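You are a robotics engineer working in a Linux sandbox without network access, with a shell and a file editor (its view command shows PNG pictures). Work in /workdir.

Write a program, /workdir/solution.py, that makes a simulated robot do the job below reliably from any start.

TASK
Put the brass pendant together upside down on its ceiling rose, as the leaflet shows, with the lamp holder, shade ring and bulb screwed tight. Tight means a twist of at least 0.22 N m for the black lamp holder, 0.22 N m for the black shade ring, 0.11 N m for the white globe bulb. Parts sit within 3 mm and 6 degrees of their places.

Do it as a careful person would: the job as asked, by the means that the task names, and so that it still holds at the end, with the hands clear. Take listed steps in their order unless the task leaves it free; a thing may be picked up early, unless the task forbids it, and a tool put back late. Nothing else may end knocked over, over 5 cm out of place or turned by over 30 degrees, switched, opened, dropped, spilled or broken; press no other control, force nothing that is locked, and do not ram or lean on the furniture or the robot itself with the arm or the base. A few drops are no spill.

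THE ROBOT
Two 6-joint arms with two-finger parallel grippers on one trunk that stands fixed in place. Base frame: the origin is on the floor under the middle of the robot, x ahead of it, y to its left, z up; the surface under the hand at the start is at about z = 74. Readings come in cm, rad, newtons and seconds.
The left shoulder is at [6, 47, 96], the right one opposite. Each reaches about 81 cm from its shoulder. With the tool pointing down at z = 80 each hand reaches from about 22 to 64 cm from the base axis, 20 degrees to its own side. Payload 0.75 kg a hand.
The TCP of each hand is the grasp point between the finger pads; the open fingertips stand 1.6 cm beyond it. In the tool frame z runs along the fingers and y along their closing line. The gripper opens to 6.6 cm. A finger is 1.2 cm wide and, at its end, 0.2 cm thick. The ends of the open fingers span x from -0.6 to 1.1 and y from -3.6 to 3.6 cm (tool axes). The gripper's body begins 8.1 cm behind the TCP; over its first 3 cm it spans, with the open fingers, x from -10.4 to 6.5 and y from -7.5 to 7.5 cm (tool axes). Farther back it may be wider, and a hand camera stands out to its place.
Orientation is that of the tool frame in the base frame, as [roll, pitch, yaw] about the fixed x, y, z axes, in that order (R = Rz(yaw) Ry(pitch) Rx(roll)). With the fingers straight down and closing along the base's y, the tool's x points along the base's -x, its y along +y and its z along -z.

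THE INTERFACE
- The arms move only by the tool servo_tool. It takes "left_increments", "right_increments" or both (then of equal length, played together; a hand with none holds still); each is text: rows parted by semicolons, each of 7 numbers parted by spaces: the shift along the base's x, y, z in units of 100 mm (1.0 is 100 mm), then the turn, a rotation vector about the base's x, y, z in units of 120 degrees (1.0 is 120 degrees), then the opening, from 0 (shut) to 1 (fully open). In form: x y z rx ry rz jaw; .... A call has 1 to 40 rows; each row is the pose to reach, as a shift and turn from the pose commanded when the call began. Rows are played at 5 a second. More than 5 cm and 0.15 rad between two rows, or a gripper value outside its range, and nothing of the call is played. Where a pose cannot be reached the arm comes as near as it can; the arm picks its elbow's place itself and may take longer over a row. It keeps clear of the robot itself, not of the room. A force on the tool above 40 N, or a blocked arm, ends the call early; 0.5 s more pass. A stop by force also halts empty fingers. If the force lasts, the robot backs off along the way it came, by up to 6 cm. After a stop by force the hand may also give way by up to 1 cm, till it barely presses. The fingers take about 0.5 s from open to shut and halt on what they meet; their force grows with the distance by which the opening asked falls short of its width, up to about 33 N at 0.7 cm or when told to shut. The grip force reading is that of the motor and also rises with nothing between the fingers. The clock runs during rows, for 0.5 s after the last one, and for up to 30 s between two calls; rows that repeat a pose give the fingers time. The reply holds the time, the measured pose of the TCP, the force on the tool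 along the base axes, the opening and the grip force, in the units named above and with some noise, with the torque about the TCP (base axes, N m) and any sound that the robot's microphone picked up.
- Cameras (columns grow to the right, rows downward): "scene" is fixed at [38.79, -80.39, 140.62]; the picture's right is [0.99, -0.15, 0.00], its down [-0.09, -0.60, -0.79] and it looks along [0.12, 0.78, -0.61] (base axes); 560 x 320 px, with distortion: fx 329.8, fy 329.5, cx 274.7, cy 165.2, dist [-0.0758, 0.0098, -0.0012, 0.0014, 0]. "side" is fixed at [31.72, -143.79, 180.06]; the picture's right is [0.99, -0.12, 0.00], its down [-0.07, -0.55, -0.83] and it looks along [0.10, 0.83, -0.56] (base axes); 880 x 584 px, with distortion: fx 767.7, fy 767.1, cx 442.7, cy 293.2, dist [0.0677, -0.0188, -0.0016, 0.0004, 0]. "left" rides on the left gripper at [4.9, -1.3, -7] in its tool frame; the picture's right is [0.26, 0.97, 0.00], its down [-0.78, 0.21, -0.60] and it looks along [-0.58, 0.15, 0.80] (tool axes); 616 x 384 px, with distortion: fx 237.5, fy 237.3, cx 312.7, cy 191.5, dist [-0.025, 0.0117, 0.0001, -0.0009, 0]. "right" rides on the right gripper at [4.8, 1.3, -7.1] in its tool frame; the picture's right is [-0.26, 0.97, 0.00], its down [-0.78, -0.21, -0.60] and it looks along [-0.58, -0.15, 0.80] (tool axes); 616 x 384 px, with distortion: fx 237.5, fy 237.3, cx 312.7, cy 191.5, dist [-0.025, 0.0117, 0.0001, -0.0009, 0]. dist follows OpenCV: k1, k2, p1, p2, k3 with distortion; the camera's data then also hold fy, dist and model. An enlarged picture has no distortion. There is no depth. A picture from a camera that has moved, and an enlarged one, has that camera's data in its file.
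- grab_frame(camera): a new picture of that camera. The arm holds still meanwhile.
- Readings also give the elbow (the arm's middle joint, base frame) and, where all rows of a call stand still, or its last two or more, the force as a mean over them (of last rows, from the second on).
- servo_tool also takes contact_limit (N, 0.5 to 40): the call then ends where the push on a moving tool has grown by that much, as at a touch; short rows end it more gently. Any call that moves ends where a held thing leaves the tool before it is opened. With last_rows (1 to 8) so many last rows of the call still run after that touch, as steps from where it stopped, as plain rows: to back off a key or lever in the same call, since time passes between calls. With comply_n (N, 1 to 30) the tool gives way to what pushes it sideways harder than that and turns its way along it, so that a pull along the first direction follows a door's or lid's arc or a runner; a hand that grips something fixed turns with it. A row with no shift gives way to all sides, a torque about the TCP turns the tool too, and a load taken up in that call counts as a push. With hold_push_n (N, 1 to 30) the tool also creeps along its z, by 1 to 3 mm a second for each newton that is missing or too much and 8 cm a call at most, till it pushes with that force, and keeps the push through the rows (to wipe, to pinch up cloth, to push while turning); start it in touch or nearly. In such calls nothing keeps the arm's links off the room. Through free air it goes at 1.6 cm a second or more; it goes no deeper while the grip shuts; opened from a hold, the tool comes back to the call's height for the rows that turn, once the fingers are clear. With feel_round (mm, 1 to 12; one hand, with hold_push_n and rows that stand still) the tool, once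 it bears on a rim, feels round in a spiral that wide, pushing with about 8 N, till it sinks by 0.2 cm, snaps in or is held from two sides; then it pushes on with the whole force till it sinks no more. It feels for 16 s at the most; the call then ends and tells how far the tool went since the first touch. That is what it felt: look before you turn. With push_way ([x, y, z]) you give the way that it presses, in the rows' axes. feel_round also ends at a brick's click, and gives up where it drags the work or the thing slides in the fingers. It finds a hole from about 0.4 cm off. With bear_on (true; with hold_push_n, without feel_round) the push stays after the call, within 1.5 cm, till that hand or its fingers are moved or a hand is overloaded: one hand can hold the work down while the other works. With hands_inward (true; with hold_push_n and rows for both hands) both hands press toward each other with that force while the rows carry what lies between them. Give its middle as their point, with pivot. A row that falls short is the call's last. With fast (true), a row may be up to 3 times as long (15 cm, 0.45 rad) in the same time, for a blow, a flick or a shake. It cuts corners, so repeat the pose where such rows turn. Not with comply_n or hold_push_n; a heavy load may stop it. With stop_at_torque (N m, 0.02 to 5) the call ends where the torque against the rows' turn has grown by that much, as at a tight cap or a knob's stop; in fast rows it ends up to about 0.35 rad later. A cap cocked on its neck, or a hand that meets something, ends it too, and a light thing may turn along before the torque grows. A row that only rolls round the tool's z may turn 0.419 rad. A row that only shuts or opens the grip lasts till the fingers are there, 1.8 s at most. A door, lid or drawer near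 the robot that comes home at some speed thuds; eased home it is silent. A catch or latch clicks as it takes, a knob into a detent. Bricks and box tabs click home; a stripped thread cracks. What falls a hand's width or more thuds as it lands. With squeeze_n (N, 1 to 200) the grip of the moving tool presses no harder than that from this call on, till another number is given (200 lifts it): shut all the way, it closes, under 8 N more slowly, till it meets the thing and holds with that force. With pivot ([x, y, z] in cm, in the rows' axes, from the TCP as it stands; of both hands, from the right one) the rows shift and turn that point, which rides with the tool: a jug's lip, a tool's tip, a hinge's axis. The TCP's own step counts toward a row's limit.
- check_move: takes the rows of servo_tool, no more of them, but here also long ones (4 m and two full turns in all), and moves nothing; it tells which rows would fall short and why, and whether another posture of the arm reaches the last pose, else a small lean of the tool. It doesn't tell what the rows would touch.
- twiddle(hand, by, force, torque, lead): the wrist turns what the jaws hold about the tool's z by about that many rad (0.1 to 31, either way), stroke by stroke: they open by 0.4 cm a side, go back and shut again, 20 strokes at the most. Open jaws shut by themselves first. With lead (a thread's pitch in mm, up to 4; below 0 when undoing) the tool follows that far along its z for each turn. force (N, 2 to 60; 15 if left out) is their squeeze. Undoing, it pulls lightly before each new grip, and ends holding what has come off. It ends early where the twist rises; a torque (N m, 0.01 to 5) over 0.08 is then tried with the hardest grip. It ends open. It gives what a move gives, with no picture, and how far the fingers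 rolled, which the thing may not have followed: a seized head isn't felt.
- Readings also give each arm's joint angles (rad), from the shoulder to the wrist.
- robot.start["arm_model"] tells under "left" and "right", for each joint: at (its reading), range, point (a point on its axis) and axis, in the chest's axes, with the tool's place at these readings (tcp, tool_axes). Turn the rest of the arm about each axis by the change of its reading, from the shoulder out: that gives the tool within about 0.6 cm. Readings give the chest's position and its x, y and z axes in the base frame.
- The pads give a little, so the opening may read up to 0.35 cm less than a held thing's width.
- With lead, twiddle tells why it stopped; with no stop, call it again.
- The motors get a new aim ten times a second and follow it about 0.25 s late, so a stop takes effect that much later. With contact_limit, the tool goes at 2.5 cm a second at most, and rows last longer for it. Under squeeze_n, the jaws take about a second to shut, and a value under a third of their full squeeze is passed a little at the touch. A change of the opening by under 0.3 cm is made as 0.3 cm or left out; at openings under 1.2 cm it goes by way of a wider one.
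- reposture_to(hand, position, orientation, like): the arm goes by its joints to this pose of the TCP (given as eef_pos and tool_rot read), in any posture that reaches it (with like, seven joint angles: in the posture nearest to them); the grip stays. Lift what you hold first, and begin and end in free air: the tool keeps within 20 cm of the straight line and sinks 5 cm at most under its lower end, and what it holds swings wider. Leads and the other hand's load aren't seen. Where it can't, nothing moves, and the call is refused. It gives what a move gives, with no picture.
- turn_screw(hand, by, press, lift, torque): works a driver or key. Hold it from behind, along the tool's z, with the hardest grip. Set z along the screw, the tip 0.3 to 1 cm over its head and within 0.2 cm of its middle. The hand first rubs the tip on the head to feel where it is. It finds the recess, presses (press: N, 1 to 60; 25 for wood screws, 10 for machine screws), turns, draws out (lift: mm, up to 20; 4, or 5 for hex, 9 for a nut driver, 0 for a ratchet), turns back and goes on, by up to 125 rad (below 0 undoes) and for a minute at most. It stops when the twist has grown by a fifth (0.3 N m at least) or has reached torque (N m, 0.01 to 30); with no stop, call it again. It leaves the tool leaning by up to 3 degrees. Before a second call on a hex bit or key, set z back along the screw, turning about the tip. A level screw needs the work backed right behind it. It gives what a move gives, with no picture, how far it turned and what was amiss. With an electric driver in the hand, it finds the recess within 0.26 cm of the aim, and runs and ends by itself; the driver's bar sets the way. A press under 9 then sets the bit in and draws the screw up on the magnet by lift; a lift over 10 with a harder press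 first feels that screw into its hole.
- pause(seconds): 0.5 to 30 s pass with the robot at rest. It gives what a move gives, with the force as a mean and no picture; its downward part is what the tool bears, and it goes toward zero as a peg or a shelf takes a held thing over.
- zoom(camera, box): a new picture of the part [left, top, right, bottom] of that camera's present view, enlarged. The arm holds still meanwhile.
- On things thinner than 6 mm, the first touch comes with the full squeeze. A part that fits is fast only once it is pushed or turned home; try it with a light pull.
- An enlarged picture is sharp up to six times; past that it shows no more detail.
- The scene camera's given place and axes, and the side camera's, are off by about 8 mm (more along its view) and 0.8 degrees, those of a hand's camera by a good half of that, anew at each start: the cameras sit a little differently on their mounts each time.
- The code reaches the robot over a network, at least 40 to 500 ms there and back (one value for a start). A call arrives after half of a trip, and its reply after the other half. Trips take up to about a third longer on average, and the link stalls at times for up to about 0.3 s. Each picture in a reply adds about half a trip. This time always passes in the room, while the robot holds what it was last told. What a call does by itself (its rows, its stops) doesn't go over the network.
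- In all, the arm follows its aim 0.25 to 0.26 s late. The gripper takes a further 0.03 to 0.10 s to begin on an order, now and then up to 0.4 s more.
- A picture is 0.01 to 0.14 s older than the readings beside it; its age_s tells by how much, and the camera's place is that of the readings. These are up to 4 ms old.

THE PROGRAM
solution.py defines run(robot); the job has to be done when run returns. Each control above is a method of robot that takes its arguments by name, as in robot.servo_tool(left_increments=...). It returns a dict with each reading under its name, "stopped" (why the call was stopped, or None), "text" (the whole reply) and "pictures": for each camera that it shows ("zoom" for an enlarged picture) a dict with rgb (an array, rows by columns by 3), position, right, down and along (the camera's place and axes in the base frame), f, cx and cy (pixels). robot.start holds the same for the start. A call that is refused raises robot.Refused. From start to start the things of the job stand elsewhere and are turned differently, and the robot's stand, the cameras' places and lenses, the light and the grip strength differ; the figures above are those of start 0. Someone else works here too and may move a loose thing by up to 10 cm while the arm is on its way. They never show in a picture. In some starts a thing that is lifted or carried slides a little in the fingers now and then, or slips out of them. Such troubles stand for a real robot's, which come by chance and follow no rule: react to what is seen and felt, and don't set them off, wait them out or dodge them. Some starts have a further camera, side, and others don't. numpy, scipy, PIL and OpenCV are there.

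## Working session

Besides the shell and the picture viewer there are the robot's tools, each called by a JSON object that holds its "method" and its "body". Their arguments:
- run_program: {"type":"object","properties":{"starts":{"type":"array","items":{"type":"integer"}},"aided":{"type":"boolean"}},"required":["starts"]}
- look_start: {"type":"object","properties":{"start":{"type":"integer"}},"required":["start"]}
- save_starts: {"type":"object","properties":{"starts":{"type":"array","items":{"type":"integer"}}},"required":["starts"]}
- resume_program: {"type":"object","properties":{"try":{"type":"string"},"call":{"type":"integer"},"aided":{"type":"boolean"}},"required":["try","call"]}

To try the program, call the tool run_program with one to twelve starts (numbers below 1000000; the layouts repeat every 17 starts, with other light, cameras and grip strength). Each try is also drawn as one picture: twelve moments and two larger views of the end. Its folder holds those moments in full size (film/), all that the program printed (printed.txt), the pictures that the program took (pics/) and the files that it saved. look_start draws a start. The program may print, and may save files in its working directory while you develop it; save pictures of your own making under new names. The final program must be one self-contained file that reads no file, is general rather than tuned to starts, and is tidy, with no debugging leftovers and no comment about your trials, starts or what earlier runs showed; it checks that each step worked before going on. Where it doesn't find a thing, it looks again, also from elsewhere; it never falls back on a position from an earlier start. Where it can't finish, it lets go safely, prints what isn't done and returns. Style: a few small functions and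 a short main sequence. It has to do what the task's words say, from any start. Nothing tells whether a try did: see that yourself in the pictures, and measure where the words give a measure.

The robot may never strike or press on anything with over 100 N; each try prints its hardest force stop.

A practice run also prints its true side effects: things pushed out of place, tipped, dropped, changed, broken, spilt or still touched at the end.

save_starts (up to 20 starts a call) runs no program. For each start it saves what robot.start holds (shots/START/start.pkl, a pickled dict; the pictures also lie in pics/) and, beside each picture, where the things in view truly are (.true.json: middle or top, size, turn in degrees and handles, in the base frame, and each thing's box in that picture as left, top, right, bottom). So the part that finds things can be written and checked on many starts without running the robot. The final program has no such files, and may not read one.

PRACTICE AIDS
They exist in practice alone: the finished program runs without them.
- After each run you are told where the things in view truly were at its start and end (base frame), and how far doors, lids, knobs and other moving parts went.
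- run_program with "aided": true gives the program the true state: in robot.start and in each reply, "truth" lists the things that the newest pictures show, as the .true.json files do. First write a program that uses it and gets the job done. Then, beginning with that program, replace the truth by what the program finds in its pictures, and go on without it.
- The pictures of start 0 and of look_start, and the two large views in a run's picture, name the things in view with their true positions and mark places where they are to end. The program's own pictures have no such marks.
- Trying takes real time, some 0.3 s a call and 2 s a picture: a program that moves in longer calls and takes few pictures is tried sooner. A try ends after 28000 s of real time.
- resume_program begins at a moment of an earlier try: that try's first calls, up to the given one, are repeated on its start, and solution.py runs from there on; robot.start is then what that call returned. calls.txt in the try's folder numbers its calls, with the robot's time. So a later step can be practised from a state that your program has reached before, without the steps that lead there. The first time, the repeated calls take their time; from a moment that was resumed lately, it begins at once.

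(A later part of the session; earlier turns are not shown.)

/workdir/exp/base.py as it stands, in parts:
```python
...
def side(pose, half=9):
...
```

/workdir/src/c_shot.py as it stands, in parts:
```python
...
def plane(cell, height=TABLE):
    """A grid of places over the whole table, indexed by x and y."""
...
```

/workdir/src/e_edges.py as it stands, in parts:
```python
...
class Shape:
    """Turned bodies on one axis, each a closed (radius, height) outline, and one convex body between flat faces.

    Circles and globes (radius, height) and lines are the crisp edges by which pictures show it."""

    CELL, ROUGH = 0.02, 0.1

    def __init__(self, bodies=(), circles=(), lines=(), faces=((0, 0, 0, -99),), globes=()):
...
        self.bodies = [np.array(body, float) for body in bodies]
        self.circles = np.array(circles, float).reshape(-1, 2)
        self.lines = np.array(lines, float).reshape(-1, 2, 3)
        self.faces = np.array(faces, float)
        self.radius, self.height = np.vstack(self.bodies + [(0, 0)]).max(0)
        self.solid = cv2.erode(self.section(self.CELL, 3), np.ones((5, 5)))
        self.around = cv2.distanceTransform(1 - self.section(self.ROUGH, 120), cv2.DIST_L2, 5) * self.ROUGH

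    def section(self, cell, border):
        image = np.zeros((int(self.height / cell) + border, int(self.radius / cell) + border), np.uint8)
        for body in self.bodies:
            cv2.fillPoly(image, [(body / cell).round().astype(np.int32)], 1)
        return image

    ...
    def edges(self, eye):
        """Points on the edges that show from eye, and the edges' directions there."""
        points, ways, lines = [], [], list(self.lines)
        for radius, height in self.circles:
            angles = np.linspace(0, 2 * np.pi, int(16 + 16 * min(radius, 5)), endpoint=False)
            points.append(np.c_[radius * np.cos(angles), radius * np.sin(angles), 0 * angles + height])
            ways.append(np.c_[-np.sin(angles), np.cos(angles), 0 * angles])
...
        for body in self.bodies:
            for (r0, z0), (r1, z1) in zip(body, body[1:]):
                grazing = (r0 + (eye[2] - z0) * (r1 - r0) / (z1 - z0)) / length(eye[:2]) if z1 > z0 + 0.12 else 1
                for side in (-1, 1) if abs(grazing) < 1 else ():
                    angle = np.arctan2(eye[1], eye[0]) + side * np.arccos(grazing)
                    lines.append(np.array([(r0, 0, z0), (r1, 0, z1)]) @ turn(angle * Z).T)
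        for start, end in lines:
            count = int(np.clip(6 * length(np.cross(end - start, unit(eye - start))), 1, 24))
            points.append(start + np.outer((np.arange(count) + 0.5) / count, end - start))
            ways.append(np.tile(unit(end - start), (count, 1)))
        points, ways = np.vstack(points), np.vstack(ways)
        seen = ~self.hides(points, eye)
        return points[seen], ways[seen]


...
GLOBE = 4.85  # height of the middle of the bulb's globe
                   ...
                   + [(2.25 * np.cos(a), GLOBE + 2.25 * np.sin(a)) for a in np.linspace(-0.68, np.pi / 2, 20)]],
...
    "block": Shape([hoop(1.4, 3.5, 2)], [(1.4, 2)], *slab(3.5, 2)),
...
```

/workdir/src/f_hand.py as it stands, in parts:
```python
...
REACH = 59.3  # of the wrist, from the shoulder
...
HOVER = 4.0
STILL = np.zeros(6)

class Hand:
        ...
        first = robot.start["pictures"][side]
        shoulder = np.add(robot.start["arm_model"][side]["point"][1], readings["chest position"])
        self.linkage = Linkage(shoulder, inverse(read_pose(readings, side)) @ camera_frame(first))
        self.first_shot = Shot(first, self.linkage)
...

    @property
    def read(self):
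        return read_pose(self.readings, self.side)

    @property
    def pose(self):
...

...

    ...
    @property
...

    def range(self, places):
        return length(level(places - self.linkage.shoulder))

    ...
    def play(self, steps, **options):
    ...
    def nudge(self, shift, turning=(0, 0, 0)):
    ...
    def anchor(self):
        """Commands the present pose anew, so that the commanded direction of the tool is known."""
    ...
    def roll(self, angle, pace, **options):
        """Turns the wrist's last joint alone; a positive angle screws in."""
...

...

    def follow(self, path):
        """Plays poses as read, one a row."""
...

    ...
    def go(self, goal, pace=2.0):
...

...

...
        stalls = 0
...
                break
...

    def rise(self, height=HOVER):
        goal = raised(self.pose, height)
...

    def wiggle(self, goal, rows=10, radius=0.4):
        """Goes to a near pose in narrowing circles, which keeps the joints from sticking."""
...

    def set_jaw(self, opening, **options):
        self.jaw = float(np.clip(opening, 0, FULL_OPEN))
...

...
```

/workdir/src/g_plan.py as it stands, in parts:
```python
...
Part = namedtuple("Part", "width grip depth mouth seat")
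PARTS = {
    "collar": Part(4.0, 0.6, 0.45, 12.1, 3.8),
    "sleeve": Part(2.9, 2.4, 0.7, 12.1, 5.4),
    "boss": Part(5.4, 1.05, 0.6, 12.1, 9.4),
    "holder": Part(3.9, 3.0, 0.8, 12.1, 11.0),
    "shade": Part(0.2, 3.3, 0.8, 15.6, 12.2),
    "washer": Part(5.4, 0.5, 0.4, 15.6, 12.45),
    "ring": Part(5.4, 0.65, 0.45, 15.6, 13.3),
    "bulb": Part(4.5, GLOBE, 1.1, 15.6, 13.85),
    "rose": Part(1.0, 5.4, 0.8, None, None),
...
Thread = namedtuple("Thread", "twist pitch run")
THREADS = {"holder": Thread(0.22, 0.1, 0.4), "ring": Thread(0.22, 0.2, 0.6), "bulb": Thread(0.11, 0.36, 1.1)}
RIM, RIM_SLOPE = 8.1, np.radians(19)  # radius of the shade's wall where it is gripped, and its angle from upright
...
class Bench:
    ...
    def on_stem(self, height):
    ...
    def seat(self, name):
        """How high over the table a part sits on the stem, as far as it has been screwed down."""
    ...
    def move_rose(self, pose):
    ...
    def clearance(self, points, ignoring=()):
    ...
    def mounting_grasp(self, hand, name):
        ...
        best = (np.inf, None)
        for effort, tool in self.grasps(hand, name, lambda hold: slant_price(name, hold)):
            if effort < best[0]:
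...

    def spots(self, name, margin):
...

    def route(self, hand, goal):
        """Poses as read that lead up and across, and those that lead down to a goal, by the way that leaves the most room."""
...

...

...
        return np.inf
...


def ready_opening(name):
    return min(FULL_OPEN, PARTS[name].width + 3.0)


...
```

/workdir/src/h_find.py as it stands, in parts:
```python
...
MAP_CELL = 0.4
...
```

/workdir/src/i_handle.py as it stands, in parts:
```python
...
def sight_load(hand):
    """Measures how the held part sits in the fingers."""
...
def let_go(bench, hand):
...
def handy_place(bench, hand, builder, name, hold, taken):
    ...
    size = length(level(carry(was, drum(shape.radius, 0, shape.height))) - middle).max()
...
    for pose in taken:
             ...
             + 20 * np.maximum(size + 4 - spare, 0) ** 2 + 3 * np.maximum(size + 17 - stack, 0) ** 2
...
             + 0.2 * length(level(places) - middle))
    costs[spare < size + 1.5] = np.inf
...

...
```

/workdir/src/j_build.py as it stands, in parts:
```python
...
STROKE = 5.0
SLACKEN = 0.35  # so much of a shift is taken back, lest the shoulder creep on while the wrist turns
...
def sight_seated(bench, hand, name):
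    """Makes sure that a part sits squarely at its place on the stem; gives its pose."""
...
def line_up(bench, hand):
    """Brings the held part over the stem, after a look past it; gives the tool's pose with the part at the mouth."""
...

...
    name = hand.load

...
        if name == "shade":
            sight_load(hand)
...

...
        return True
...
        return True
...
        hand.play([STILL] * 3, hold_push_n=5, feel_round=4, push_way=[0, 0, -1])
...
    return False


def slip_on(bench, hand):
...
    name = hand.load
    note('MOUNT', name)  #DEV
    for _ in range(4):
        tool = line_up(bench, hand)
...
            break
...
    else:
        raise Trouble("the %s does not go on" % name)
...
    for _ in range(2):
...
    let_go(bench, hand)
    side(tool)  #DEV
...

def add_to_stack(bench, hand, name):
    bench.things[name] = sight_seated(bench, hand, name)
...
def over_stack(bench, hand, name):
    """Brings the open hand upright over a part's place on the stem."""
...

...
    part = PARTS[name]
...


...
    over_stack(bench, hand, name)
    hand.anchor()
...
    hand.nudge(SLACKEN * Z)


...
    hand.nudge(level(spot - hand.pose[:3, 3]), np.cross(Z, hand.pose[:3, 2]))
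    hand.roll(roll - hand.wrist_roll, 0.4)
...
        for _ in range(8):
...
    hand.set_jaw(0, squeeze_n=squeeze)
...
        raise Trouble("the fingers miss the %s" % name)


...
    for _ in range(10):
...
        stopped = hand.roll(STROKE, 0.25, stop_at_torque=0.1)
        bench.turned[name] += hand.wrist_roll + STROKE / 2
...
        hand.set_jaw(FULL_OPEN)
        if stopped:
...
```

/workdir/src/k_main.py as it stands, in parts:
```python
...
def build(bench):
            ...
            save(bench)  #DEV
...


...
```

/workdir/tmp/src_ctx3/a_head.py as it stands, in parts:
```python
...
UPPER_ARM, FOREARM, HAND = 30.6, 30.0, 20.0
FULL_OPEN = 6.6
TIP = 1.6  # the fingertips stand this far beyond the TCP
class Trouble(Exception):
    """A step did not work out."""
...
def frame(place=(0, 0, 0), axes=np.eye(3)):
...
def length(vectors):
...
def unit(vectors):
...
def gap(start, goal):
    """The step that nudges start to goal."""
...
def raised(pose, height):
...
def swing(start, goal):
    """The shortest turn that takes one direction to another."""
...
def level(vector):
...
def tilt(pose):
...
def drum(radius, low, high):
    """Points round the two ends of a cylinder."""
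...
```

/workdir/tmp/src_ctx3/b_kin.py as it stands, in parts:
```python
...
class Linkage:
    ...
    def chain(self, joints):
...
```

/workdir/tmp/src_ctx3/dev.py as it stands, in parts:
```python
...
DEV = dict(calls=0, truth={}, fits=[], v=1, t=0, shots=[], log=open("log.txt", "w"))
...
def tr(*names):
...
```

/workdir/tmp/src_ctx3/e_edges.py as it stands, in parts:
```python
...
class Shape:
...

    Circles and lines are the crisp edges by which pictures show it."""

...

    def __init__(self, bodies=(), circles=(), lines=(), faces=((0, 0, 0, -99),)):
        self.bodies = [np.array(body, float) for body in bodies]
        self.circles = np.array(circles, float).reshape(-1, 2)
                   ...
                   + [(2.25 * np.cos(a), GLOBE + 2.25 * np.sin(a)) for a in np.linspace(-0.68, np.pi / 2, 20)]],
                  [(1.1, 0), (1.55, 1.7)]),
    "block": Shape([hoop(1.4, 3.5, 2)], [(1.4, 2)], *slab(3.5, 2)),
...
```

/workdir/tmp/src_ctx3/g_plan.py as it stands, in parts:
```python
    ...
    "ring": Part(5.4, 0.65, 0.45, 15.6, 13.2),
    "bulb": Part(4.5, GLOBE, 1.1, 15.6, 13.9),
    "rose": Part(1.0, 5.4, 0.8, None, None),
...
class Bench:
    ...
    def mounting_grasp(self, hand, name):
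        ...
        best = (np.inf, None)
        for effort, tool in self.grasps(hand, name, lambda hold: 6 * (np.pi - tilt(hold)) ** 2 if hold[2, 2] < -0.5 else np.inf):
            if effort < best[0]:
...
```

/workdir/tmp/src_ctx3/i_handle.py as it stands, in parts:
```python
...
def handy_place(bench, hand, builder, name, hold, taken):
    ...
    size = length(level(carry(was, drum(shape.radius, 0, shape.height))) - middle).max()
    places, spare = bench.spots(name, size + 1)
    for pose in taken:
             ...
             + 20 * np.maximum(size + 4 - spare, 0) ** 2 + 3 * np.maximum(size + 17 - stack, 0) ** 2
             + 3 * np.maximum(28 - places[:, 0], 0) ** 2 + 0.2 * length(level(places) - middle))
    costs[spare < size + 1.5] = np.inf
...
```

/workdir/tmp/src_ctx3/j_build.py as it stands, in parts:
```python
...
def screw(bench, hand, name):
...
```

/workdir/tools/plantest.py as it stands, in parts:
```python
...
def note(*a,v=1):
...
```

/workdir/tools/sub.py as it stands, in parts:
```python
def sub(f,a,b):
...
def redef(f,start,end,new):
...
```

```bash
cd /workdir && python3 - <<'E'
exec(open('/workdir/tools/sub.py').read())
# globe silhouette
sub('e_edges.py','''faces=((0, 0, 0, -99),)):
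''','''faces=((0, 0, 0, -99),), globes=()):
        self.globes = globes
''')
sub('e_edges.py','Circles and lines are the crisp edges','Circles and globes (radius, height) and lines are the crisp edges')
sub('e_edges.py','''        for body in self.bodies:
            for (r0, z0)''','''        for radius, height in self.globes:
            sine = radius / length(eye - height * Z)
            rim = drum(radius * np.sqrt(1 - sine ** 2), radius * sine, radius * sine) @ swing(Z, eye - height * Z).T
            points.append(rim + height * Z)
            ways.append(unit(np.cross(rim, eye - height * Z)))
        for body in self.bodies:
            for (r0, z0)''')
sub('e_edges.py','[(1.1, 0), (1.55, 1.7)]),','[(1.1, 0), (1.55, 1.7)], globes=[(2.25, GLOBE)]),')
# hand
redef('f_hand.py','    def twist','    def follow','''    def lean_on(self, force):
        """Winds up the shoulder and the elbow so that the tool, held fast, presses straight down."""
        joints = self.linkage.joints(self.read)
        levers = np.r_[0, np.cumsum(np.sin(np.cumsum(joints[1:3]))[::-1] * (FOREARM, UPPER_ARM))[::-1], 0, 0, 0]
        step = gap(self.linkage.chain(joints), self.linkage.chain(joints + levers * force / STIFFNESS))
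        self.play(np.outer([0.3, 0.6, 1], step))

''')
sub('f_hand.py','''    def range(self''','''    @property
    def twist(self):
        return self.readings[self.side + "_moment"][2]

    def range(self''')
sub('f_hand.py','HOVER = 4.0\n','STIFFNESS = 8000  # of the shoulder and the elbow, in N cm per rad\nHOVER = 4.0\n')
redef('f_hand.py','    def lower','    def rise','''    def lower(self, goal, step=0.4):
        """Comes down to a pose in small, corrected steps, in which the joints' friction always acts the same way.

        It ends early where something bears the hand."""
        if self.pose[2, 3] > goal[2, 3] + 3:
            self.go(raised(goal, 2.5), 0.8)
        stalls = 0
        for height in np.arange(0, min(2.3, self.pose[2, 3] - goal[2, 3]), step)[::-1]:
            before = self.pose[2, 3]
            self.play([gap(self.read, self.linkage.read(raised(goal, height)))])
            stalls = stalls + 1 if before - self.pose[2, 3] < step / 3 and height < 1.2 else 0
            if stalls == 2:
                break
        note('   lower', gap(self.pose, goal)[:3], np.degrees(gap(self.pose, goal)[3:]), stalls, v=2)  #DEV

''')
redef('f_hand.py','    def centre','    def set_jaw','')
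sub('g_plan.py','Part(4.5, GLOBE, 1.1, 15.6, 13.9)','Part(4.5, GLOBE, 1.1, 15.6, 13.85)')
sub('g_plan.py','15.6, 13.25)','15.6, 13.3)')
sub('g_plan.py','Thread(0.11, 0.3, 0.6)','Thread(0.11, 0.36, 1.1)')
sub('g_plan.py','''lambda hold: 6 * (np.pi - tilt(hold)) ** 2 if hold[2, 2] < -0.5 else np.inf):''','''lambda hold: slant_price(name, hold)):''')
sub('g_plan.py','''def ready_opening''','''def slant_price(name, hold):
    """What a part's slant in the fingers costs on the stem; the camera has to see the bulb's cap past its globe."""
    if hold[2, 2] > -0.5 or name == "bulb" and hold[0, 2] > 0:
        return np.inf
    return 6 * (np.pi - tilt(hold)) ** 2


def ready_opening''')
sub('i_handle.py','''    places, spare = bench.spots(name, size + 1)''','''    places, spare, room = bench.spots(name, size + 1)''')
sub('i_handle.py','''             + 3 * np.maximum(28 - places[:, 0], 0) ** 2 + 0.2''','''             + 3 * np.maximum(28 - places[:, 0], 0) ** 2 + 2 * np.maximum(size + 6 - room, 0) ** 2
             + 0.2''')
redef('g_plan.py','    def spots','    def route','''    def spots(self, name, margin):
        """Places with more than that much room on the table; how far the other things are from each, and its room."""
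        room = self.room[::3, ::3]
        places = plane(MAP_CELL)[::3, ::3][room > margin]
        return places, self.clearance(places + [[Z], [4 * Z]], [name]).min(0), room[room > margin]

''')
redef('j_build.py','def slip_on','def add_to_stack','''def find_way_in(bench, hand, tool):
    """Lowers the held part past the mouth, feeling round if it bears on the rim; tells whether it went in."""
    name = hand.load

    def entered():
        if name == "shade":
            sight_load(hand)
        note('  depth', (hand.pose @ hand.hold)[:3, 3] - bench.on_stem(PARTS[name].mouth)[:3, 3], hand.readings[hand.side + '_ft_force'], tr(name, 'rose'))  #DEV
        return gap(hand.pose @ hand.hold, bench.on_stem(PARTS[name].mouth))[2] > 0.42

    hand.go(raised(tool, 2.4))
    hand.lower(raised(tool, -0.75), 0.25)
    if entered():
        return True
    hand.wiggle(hand.pose, 24, 0.5)
    if entered():
        return True
    if name not in ("shade", "bulb"):
        hand.play([STILL] * 3, hold_push_n=5, feel_round=4, push_way=[0, 0, -1])
        return entered()
    return False


def slip_on(bench, hand):
    """Puts the held part on the stem and lets go of it."""
    name = hand.load
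    note('MOUNT', name)  #DEV
    for _ in range(4):
        tool = line_up(bench, hand)
        if find_way_in(bench, hand, tool):
            break
        hand.rise(2.5)
    else:
        raise Trouble("the %s does not go on" % name)
    seated = raised(tool, bench.seat(name) - PARTS[name].mouth + 0.1)
    for _ in range(2):
        if gap(seated, hand.pose)[2] > 0.3:
            hand.wiggle(seated, 8 + int(3 * gap(seated, hand.pose)[2]), 0.2)
    note('  down', gap(seated, hand.pose)[:3], hand.readings[hand.side + '_ft_force'], tr(name, 'rose'))  #DEV
    let_go(bench, hand)
    side(tool)  #DEV
    add_to_stack(bench, hand, name)


''')
redef('j_build.py','def regrip',None,'''def screwing_spot(bench, name):
    part = PARTS[name]
    return bench.on_stem(bench.seat(name) + part.grip + TIP - part.depth + 0.25)[:3, 3]


def straddle(bench, hand, name):
    """Sets the open, upright hand round a part on the stem."""
    over_stack(bench, hand, name)
    hand.anchor()
    bench.move_rose(frame(level(gap(bench.things["rose"], sight_seated(bench, hand, name))[:3])) @ bench.things["rose"])
    hand.lower(frame(screwing_spot(bench, name) + 0.1 * Z, swing(hand.pose[:3, 2], -Z) @ hand.pose[:3, :3]))
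    hand.nudge(SLACKEN * Z)


def regrip(bench, hand, name, roll, squeeze):
    """Winds the straddling hand to a roll of its wrist, and shuts it on the part."""
    spot = screwing_spot(bench, name)
    hand.nudge(level(spot - hand.pose[:3, 3]), np.cross(Z, hand.pose[:3, 2]))
    hand.roll(roll - hand.wrist_roll, 0.4)
    way = np.sign(spot[2] - hand.pose[2, 3])
    if abs(spot[2] - hand.pose[2, 3]) > 0.3:
        for _ in range(8):
            if (spot[2] - hand.pose[2, 3]) * way > 0.12:
                hand.nudge(spot - hand.pose[:3, 3], np.cross(Z, hand.pose[:3, 2]))
        hand.nudge(-way * SLACKEN * Z)
    note('  regrip', hand.pose[:3, 3] - spot, np.degrees(hand.pose[:2, 2]))  #DEV
    hand.set_jaw(0, squeeze_n=squeeze)
    if abs(hand.opening + 0.15 - PARTS[name].width) > 0.5:
        raise Trouble("the fingers miss the %s" % name)


def run_down(bench, hand, name):
    """Turns a part in light strokes till it meets its seat."""
    straddle(bench, hand, name)
    for _ in range(10):
        regrip(bench, hand, name, -STROKE / 2, 35 * THREADS[name].twist)
        stopped = hand.roll(STROKE, 0.25, stop_at_torque=0.1)
        bench.turned[name] += hand.wrist_roll + STROKE / 2
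        note('  stroke', bench.turned[name], hand.twist, tr(name, 'rose'))  #DEV
        hand.set_jaw(FULL_OPEN)
        if stopped:
            return hand.rise()
    bench.turned[name] = 0
    raise Trouble("the %s does not run down its thread" % name)


def tighten(bench, hand, name):
    """Twists a part in small steps, bearing on it so that the rose stays put, till the wrist feels it safely tight."""
    twist, felt = THREADS[name].twist, [0, 0]
    straddle(bench, hand, name)
    regrip(bench, hand, name, hand.wrist_roll, 100 * twist)
    hand.lean_on(25 * twist)
    for _ in range(20):
        hand.roll(0.04, 0.03)
        felt.append(hand.twist)
        if np.mean(felt[-3:]) > 1.25 * twist + 0.06:
            bench.tight.append(name)
            break
    note('  tight', felt[2:], hand.pose[:3, 3] - screwing_spot(bench, name), hand.readings[hand.side + '_ft_force'], tr(name, 'holder', 'rose')); side(hand.pose)  #DEV
    hand.lean_on(-25 * twist)
    hand.set_jaw(FULL_OPEN)
    hand.rise()
    if name not in bench.tight:
        raise Trouble("the %s does not come tight" % name)
    sight_seated(bench, hand, name)


''')
sub('k_main.py','            screw(bench, builder, name)\n','            run_down(bench, builder, name)\n            tighten(bench, builder, name)\n')
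E
sed -i 's/^screw=over_stack/run_down=over_stack\ndef tighten(b,h,n): b.tight.append(n)/' tools/plantest.py; tools/build.sh exp/base.py
export OMP_NUM_THREADS=1; (python3 tools/plantest.py "range(0,9)" > tmp/a.txt 2>&1 &  python3 tools/plantest.py "range(9,17)" > tmp/b.txt 2>&1; wait); cat tmp/a.txt tmp/b.txt | grep -v track
```

```text
1655 solution.py
 wash:R0 rose:R22 coll:L0 coll:R0 slee:L0 slee:R0 boss:R0 hold:L0 hold:R0 shad:R0 wash:R0 ring:R0 bulb:L0 bulb:R-31  13s
1  coll:L0 coll:R0 slee:R22 boss:R22 hold:L0 hold:R0 shad:R0 wash:R0 ring:R0 bulb:L-17 bulb:R-31  8s
2  coll:R12 slee:L22 slee:R0 boss:L50 boss:R0 hold:R0 shad:R0 wash:R0 ring:R0 bulb:L0 bulb:R-31  5s
3  coll:L31 coll:R0 slee:R0 boss:R22 hold:R22 shad:R0 wash:R0 ring:R0 bulb:L0 bulb:R-31  6s
4  coll:L31 coll:R0 slee:R12 boss:L0 boss:R0 hold:R22 shad:R0 wash:R0 ring:R0 bulb:L0 bulb:R-31  5s
 wash:R0 rose:R22 coll:L12 coll:R0 slee:L12 slee:R0 boss:L0 boss:R0 hold:L0 hold:R0 shad:R0 wash:R0 ring:R0 bulb:R-25  8s
6  rose:R12 coll:L12 coll:R0 slee:R12 boss:R31 hold:L0 hold:R0 shad:R0 wash:R-12 ring:R0 bulb:L31 bulb:R-29  10s
 wash:R0 rose:R22 coll:L0 coll:R0 slee:R31 boss:L31 boss:R12 hold:L0 hold:R12 shad:R0 wash:R0 ring:R0 bulb:L26 bulb:R-31  9s
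8  rose:R12 coll:L0 coll:R0 slee:R31 boss:L-12 boss:R12 hold:L0 hold:R0 shad:R0 wash:R12 ring:R0 bulb:L4 bulb:R-31  8s
 wash:R0 rose:R12 coll:R12 slee:L12 slee:R0 boss:L0 boss:R12 hold:L12 hold:R12 shad:R0 wash:R0 ring:R0 bulb:L0 bulb:R-25  10s
 slee:R0 rose:R22 coll:L0 coll:R12 slee:R0 boss:L12 boss:R31 hold:R22 shad:R0 wash:R0 ring:R0 bulb:L0 bulb:R-25  8s
11  rose:L12 coll:L22 coll:R22 slee:L22 slee:R12 boss:L0 boss:R22 hold:L0 hold:R22 shad:R0 wash:R0 ring:R0 TROUBLE no hand gets at the bulb  7s
12  rose:R0 coll:L0 coll:R12 slee:L0 slee:R0 boss:L0 boss:R12 hold:R31 shad:R0 wash:R0 ring:R0 bulb:L-12 bulb:R-20  7s
13  coll:R22 slee:L22 slee:R0 boss:R22 hold:R12 shad:R0 wash:R0 ring:R-12 bulb:L0 bulb:R-31  5s
 slee:L0 rose:R31 coll:L0 coll:R22 slee:R31 boss:L0 boss:R31 hold:L0 hold:R31 shad:R0 wash:R-12 ring:R0 bulb:L5 bulb:R-31  9s
15  rose:R12 coll:L-22 coll:R12 slee:L22 slee:R12 boss:L0 boss:R12 hold:L0 hold:R12 shad:R0 wash:R0 ring:R-12 bulb:R-25  9s
 wash:R0 rose:R22 coll:L0 coll:R22 slee:L0 slee:R22 boss:R22 hold:L12 hold:R12 shad:R0 wash:R0 ring:R0 bulb:L22 bulb:R-31  8s
```

```bash
cd /workdir && wc -l src/* && cat tools/build.sh && cat exp/base.py && cat tools/log.sh
```

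```text
   96 src/a_head.py
   63 src/b_kin.py
  104 src/c_shot.py
   92 src/d_calib.py
   50 src/dev.py
  193 src/e_edges.py
  201 src/f_hand.py
  188 src/g_plan.py
  114 src/h_find.py
  159 src/i_handle.py
  255 src/j_build.py
   96 src/k_main.py
 1611 total
#!/bin/bash
# usage: build.sh [tail.py]   (no arg: final build, DEV lines stripped)
cd /workdir
if [ -z "$1" ]; then cat src/[a-z]_*.py | grep -v '#DEV' > solution.py; else cat src/[a-z]_*.py src/dev.py "$@" > solution.py; fi
python3 -m py_compile solution.py && wc -l solution.py
CANDS = []; DEV.update(troubles=[], saves={})
def check(name, pose):
    t = DEV["truth"].get(name)
    c = carry(pose, SHAPES[name].height / 2 * Z)
    if t: note("    vs truth", name, c - t["centre"], "tilt %.1f/%s" % (np.degrees(tilt(pose)), t["tilt"]))
    else: note("    at", name, c, "tilt %.1f" % np.degrees(tilt(pose)))
def side(pose, half=9):
    robot = DEV["robot"]; cam = DEV["cam"]
    if not cam or not globals().get("SIDE"): return
    s = Shot(dict(cam[1], rgb=np.zeros(cam[2], np.uint8))); uv = s.project(pose[:3, 3] - 2 * Z + drum(half, -half * .5, half * .5))
    lo, hi = np.clip(uv.min(0), 0, s.size - 30), np.clip(uv.max(0), 30, s.size)
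    r = robot.zoom(camera=cam[0], box=[int(v) for v in (*lo, *hi)])
    cv2.imwrite("side_%04d.jpg" % DEV["calls"], np.asarray(r["pictures"]["zoom"]["rgb"], np.uint8)[..., ::-1])
def save(bench):
    hs = bench.hands
    st = dict(flaws=[h.linkage.flaws for h in hs], links=[(h.linkage.shoulder, h.linkage.mount) for h in hs], cam=DEV["cam"],
              bench=copy.deepcopy({k: v for k, v in vars(bench).items() if k not in ("hands", "room")}),
              room=None if bench.room is None else (bench.room * 10).clip(0, 255).astype(np.uint8), hands=[(h.jaw, h.load, h.hold, h.wood) for h in hs])
    DEV["saves"][DEV["calls"]] = st
    note("SAVED")
    return st
def adopt(bench):
    DEV["bench"] = bench
    if "STATE" not in globals(): return False
    st = STATE
    for h, f, l, o in zip(bench.hands, st["flaws"], st["links"], st["hands"]):
        h.linkage.flaws = f; h.linkage.shoulder, h.linkage.mount = l; h.jaw, h.load, h.hold, h.wood = o
    vars(bench).update(st["bench"]); bench.room = st["room"] / 10
    if "EXPERIMENT" in globals(): EXPERIMENT(bench)
    return not globals().get("RELOOK")
_run = run
def run(robot):
    robot = DEV["robot"] = Spy(robot)
    if "STATE" in globals():
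        DEV["cam"], DEV["calls"] = STATE["cam"], STATE["call"]
        for s in ("left", "right"): robot.start["pictures"].update(robot.grab_frame(camera=s)["pictures"])
        if "left_eef_pos" not in robot.start: robot.start.update({k: v for k, v in robot.pause(seconds=0.5).items() if k != "pictures"})
    else:
        c = "side" if "side" in robot.start["pictures"] else "scene"; d = robot.start["pictures"][c]
        DEV["cam"] = (c, {k: v for k, v in d.items() if k != "rgb"}, np.shape(d["rgb"]))
    try: _run(robot)
    except BaseException:
        import traceback; note(traceback.format_exc()[-900:], v=0)
    dev_end(**save(DEV["bench"]), saves=DEV["saves"])
#!/bin/bash
# usage: log.sh [run] [extra grep -v pattern]
cd /workdir; d=runs/${1:-$(ls runs | tail -1)}; echo $d; date
grep -v "squeeze_n\|route\|settle\|SAVED${2:+\|$2}" $d/log.txt | sed "s/; the commanded pose is now the measured one/ (cmd=meas)/; s/the commanded pose now lies on the row's line, as far along as the tool got/(cmd on line)/; s/servo_tool //; s/'push_way': \[0, 0, -1\]//; s/stopped in row/row/; s/  */ /g" | cut -c1-${W:-330}
```

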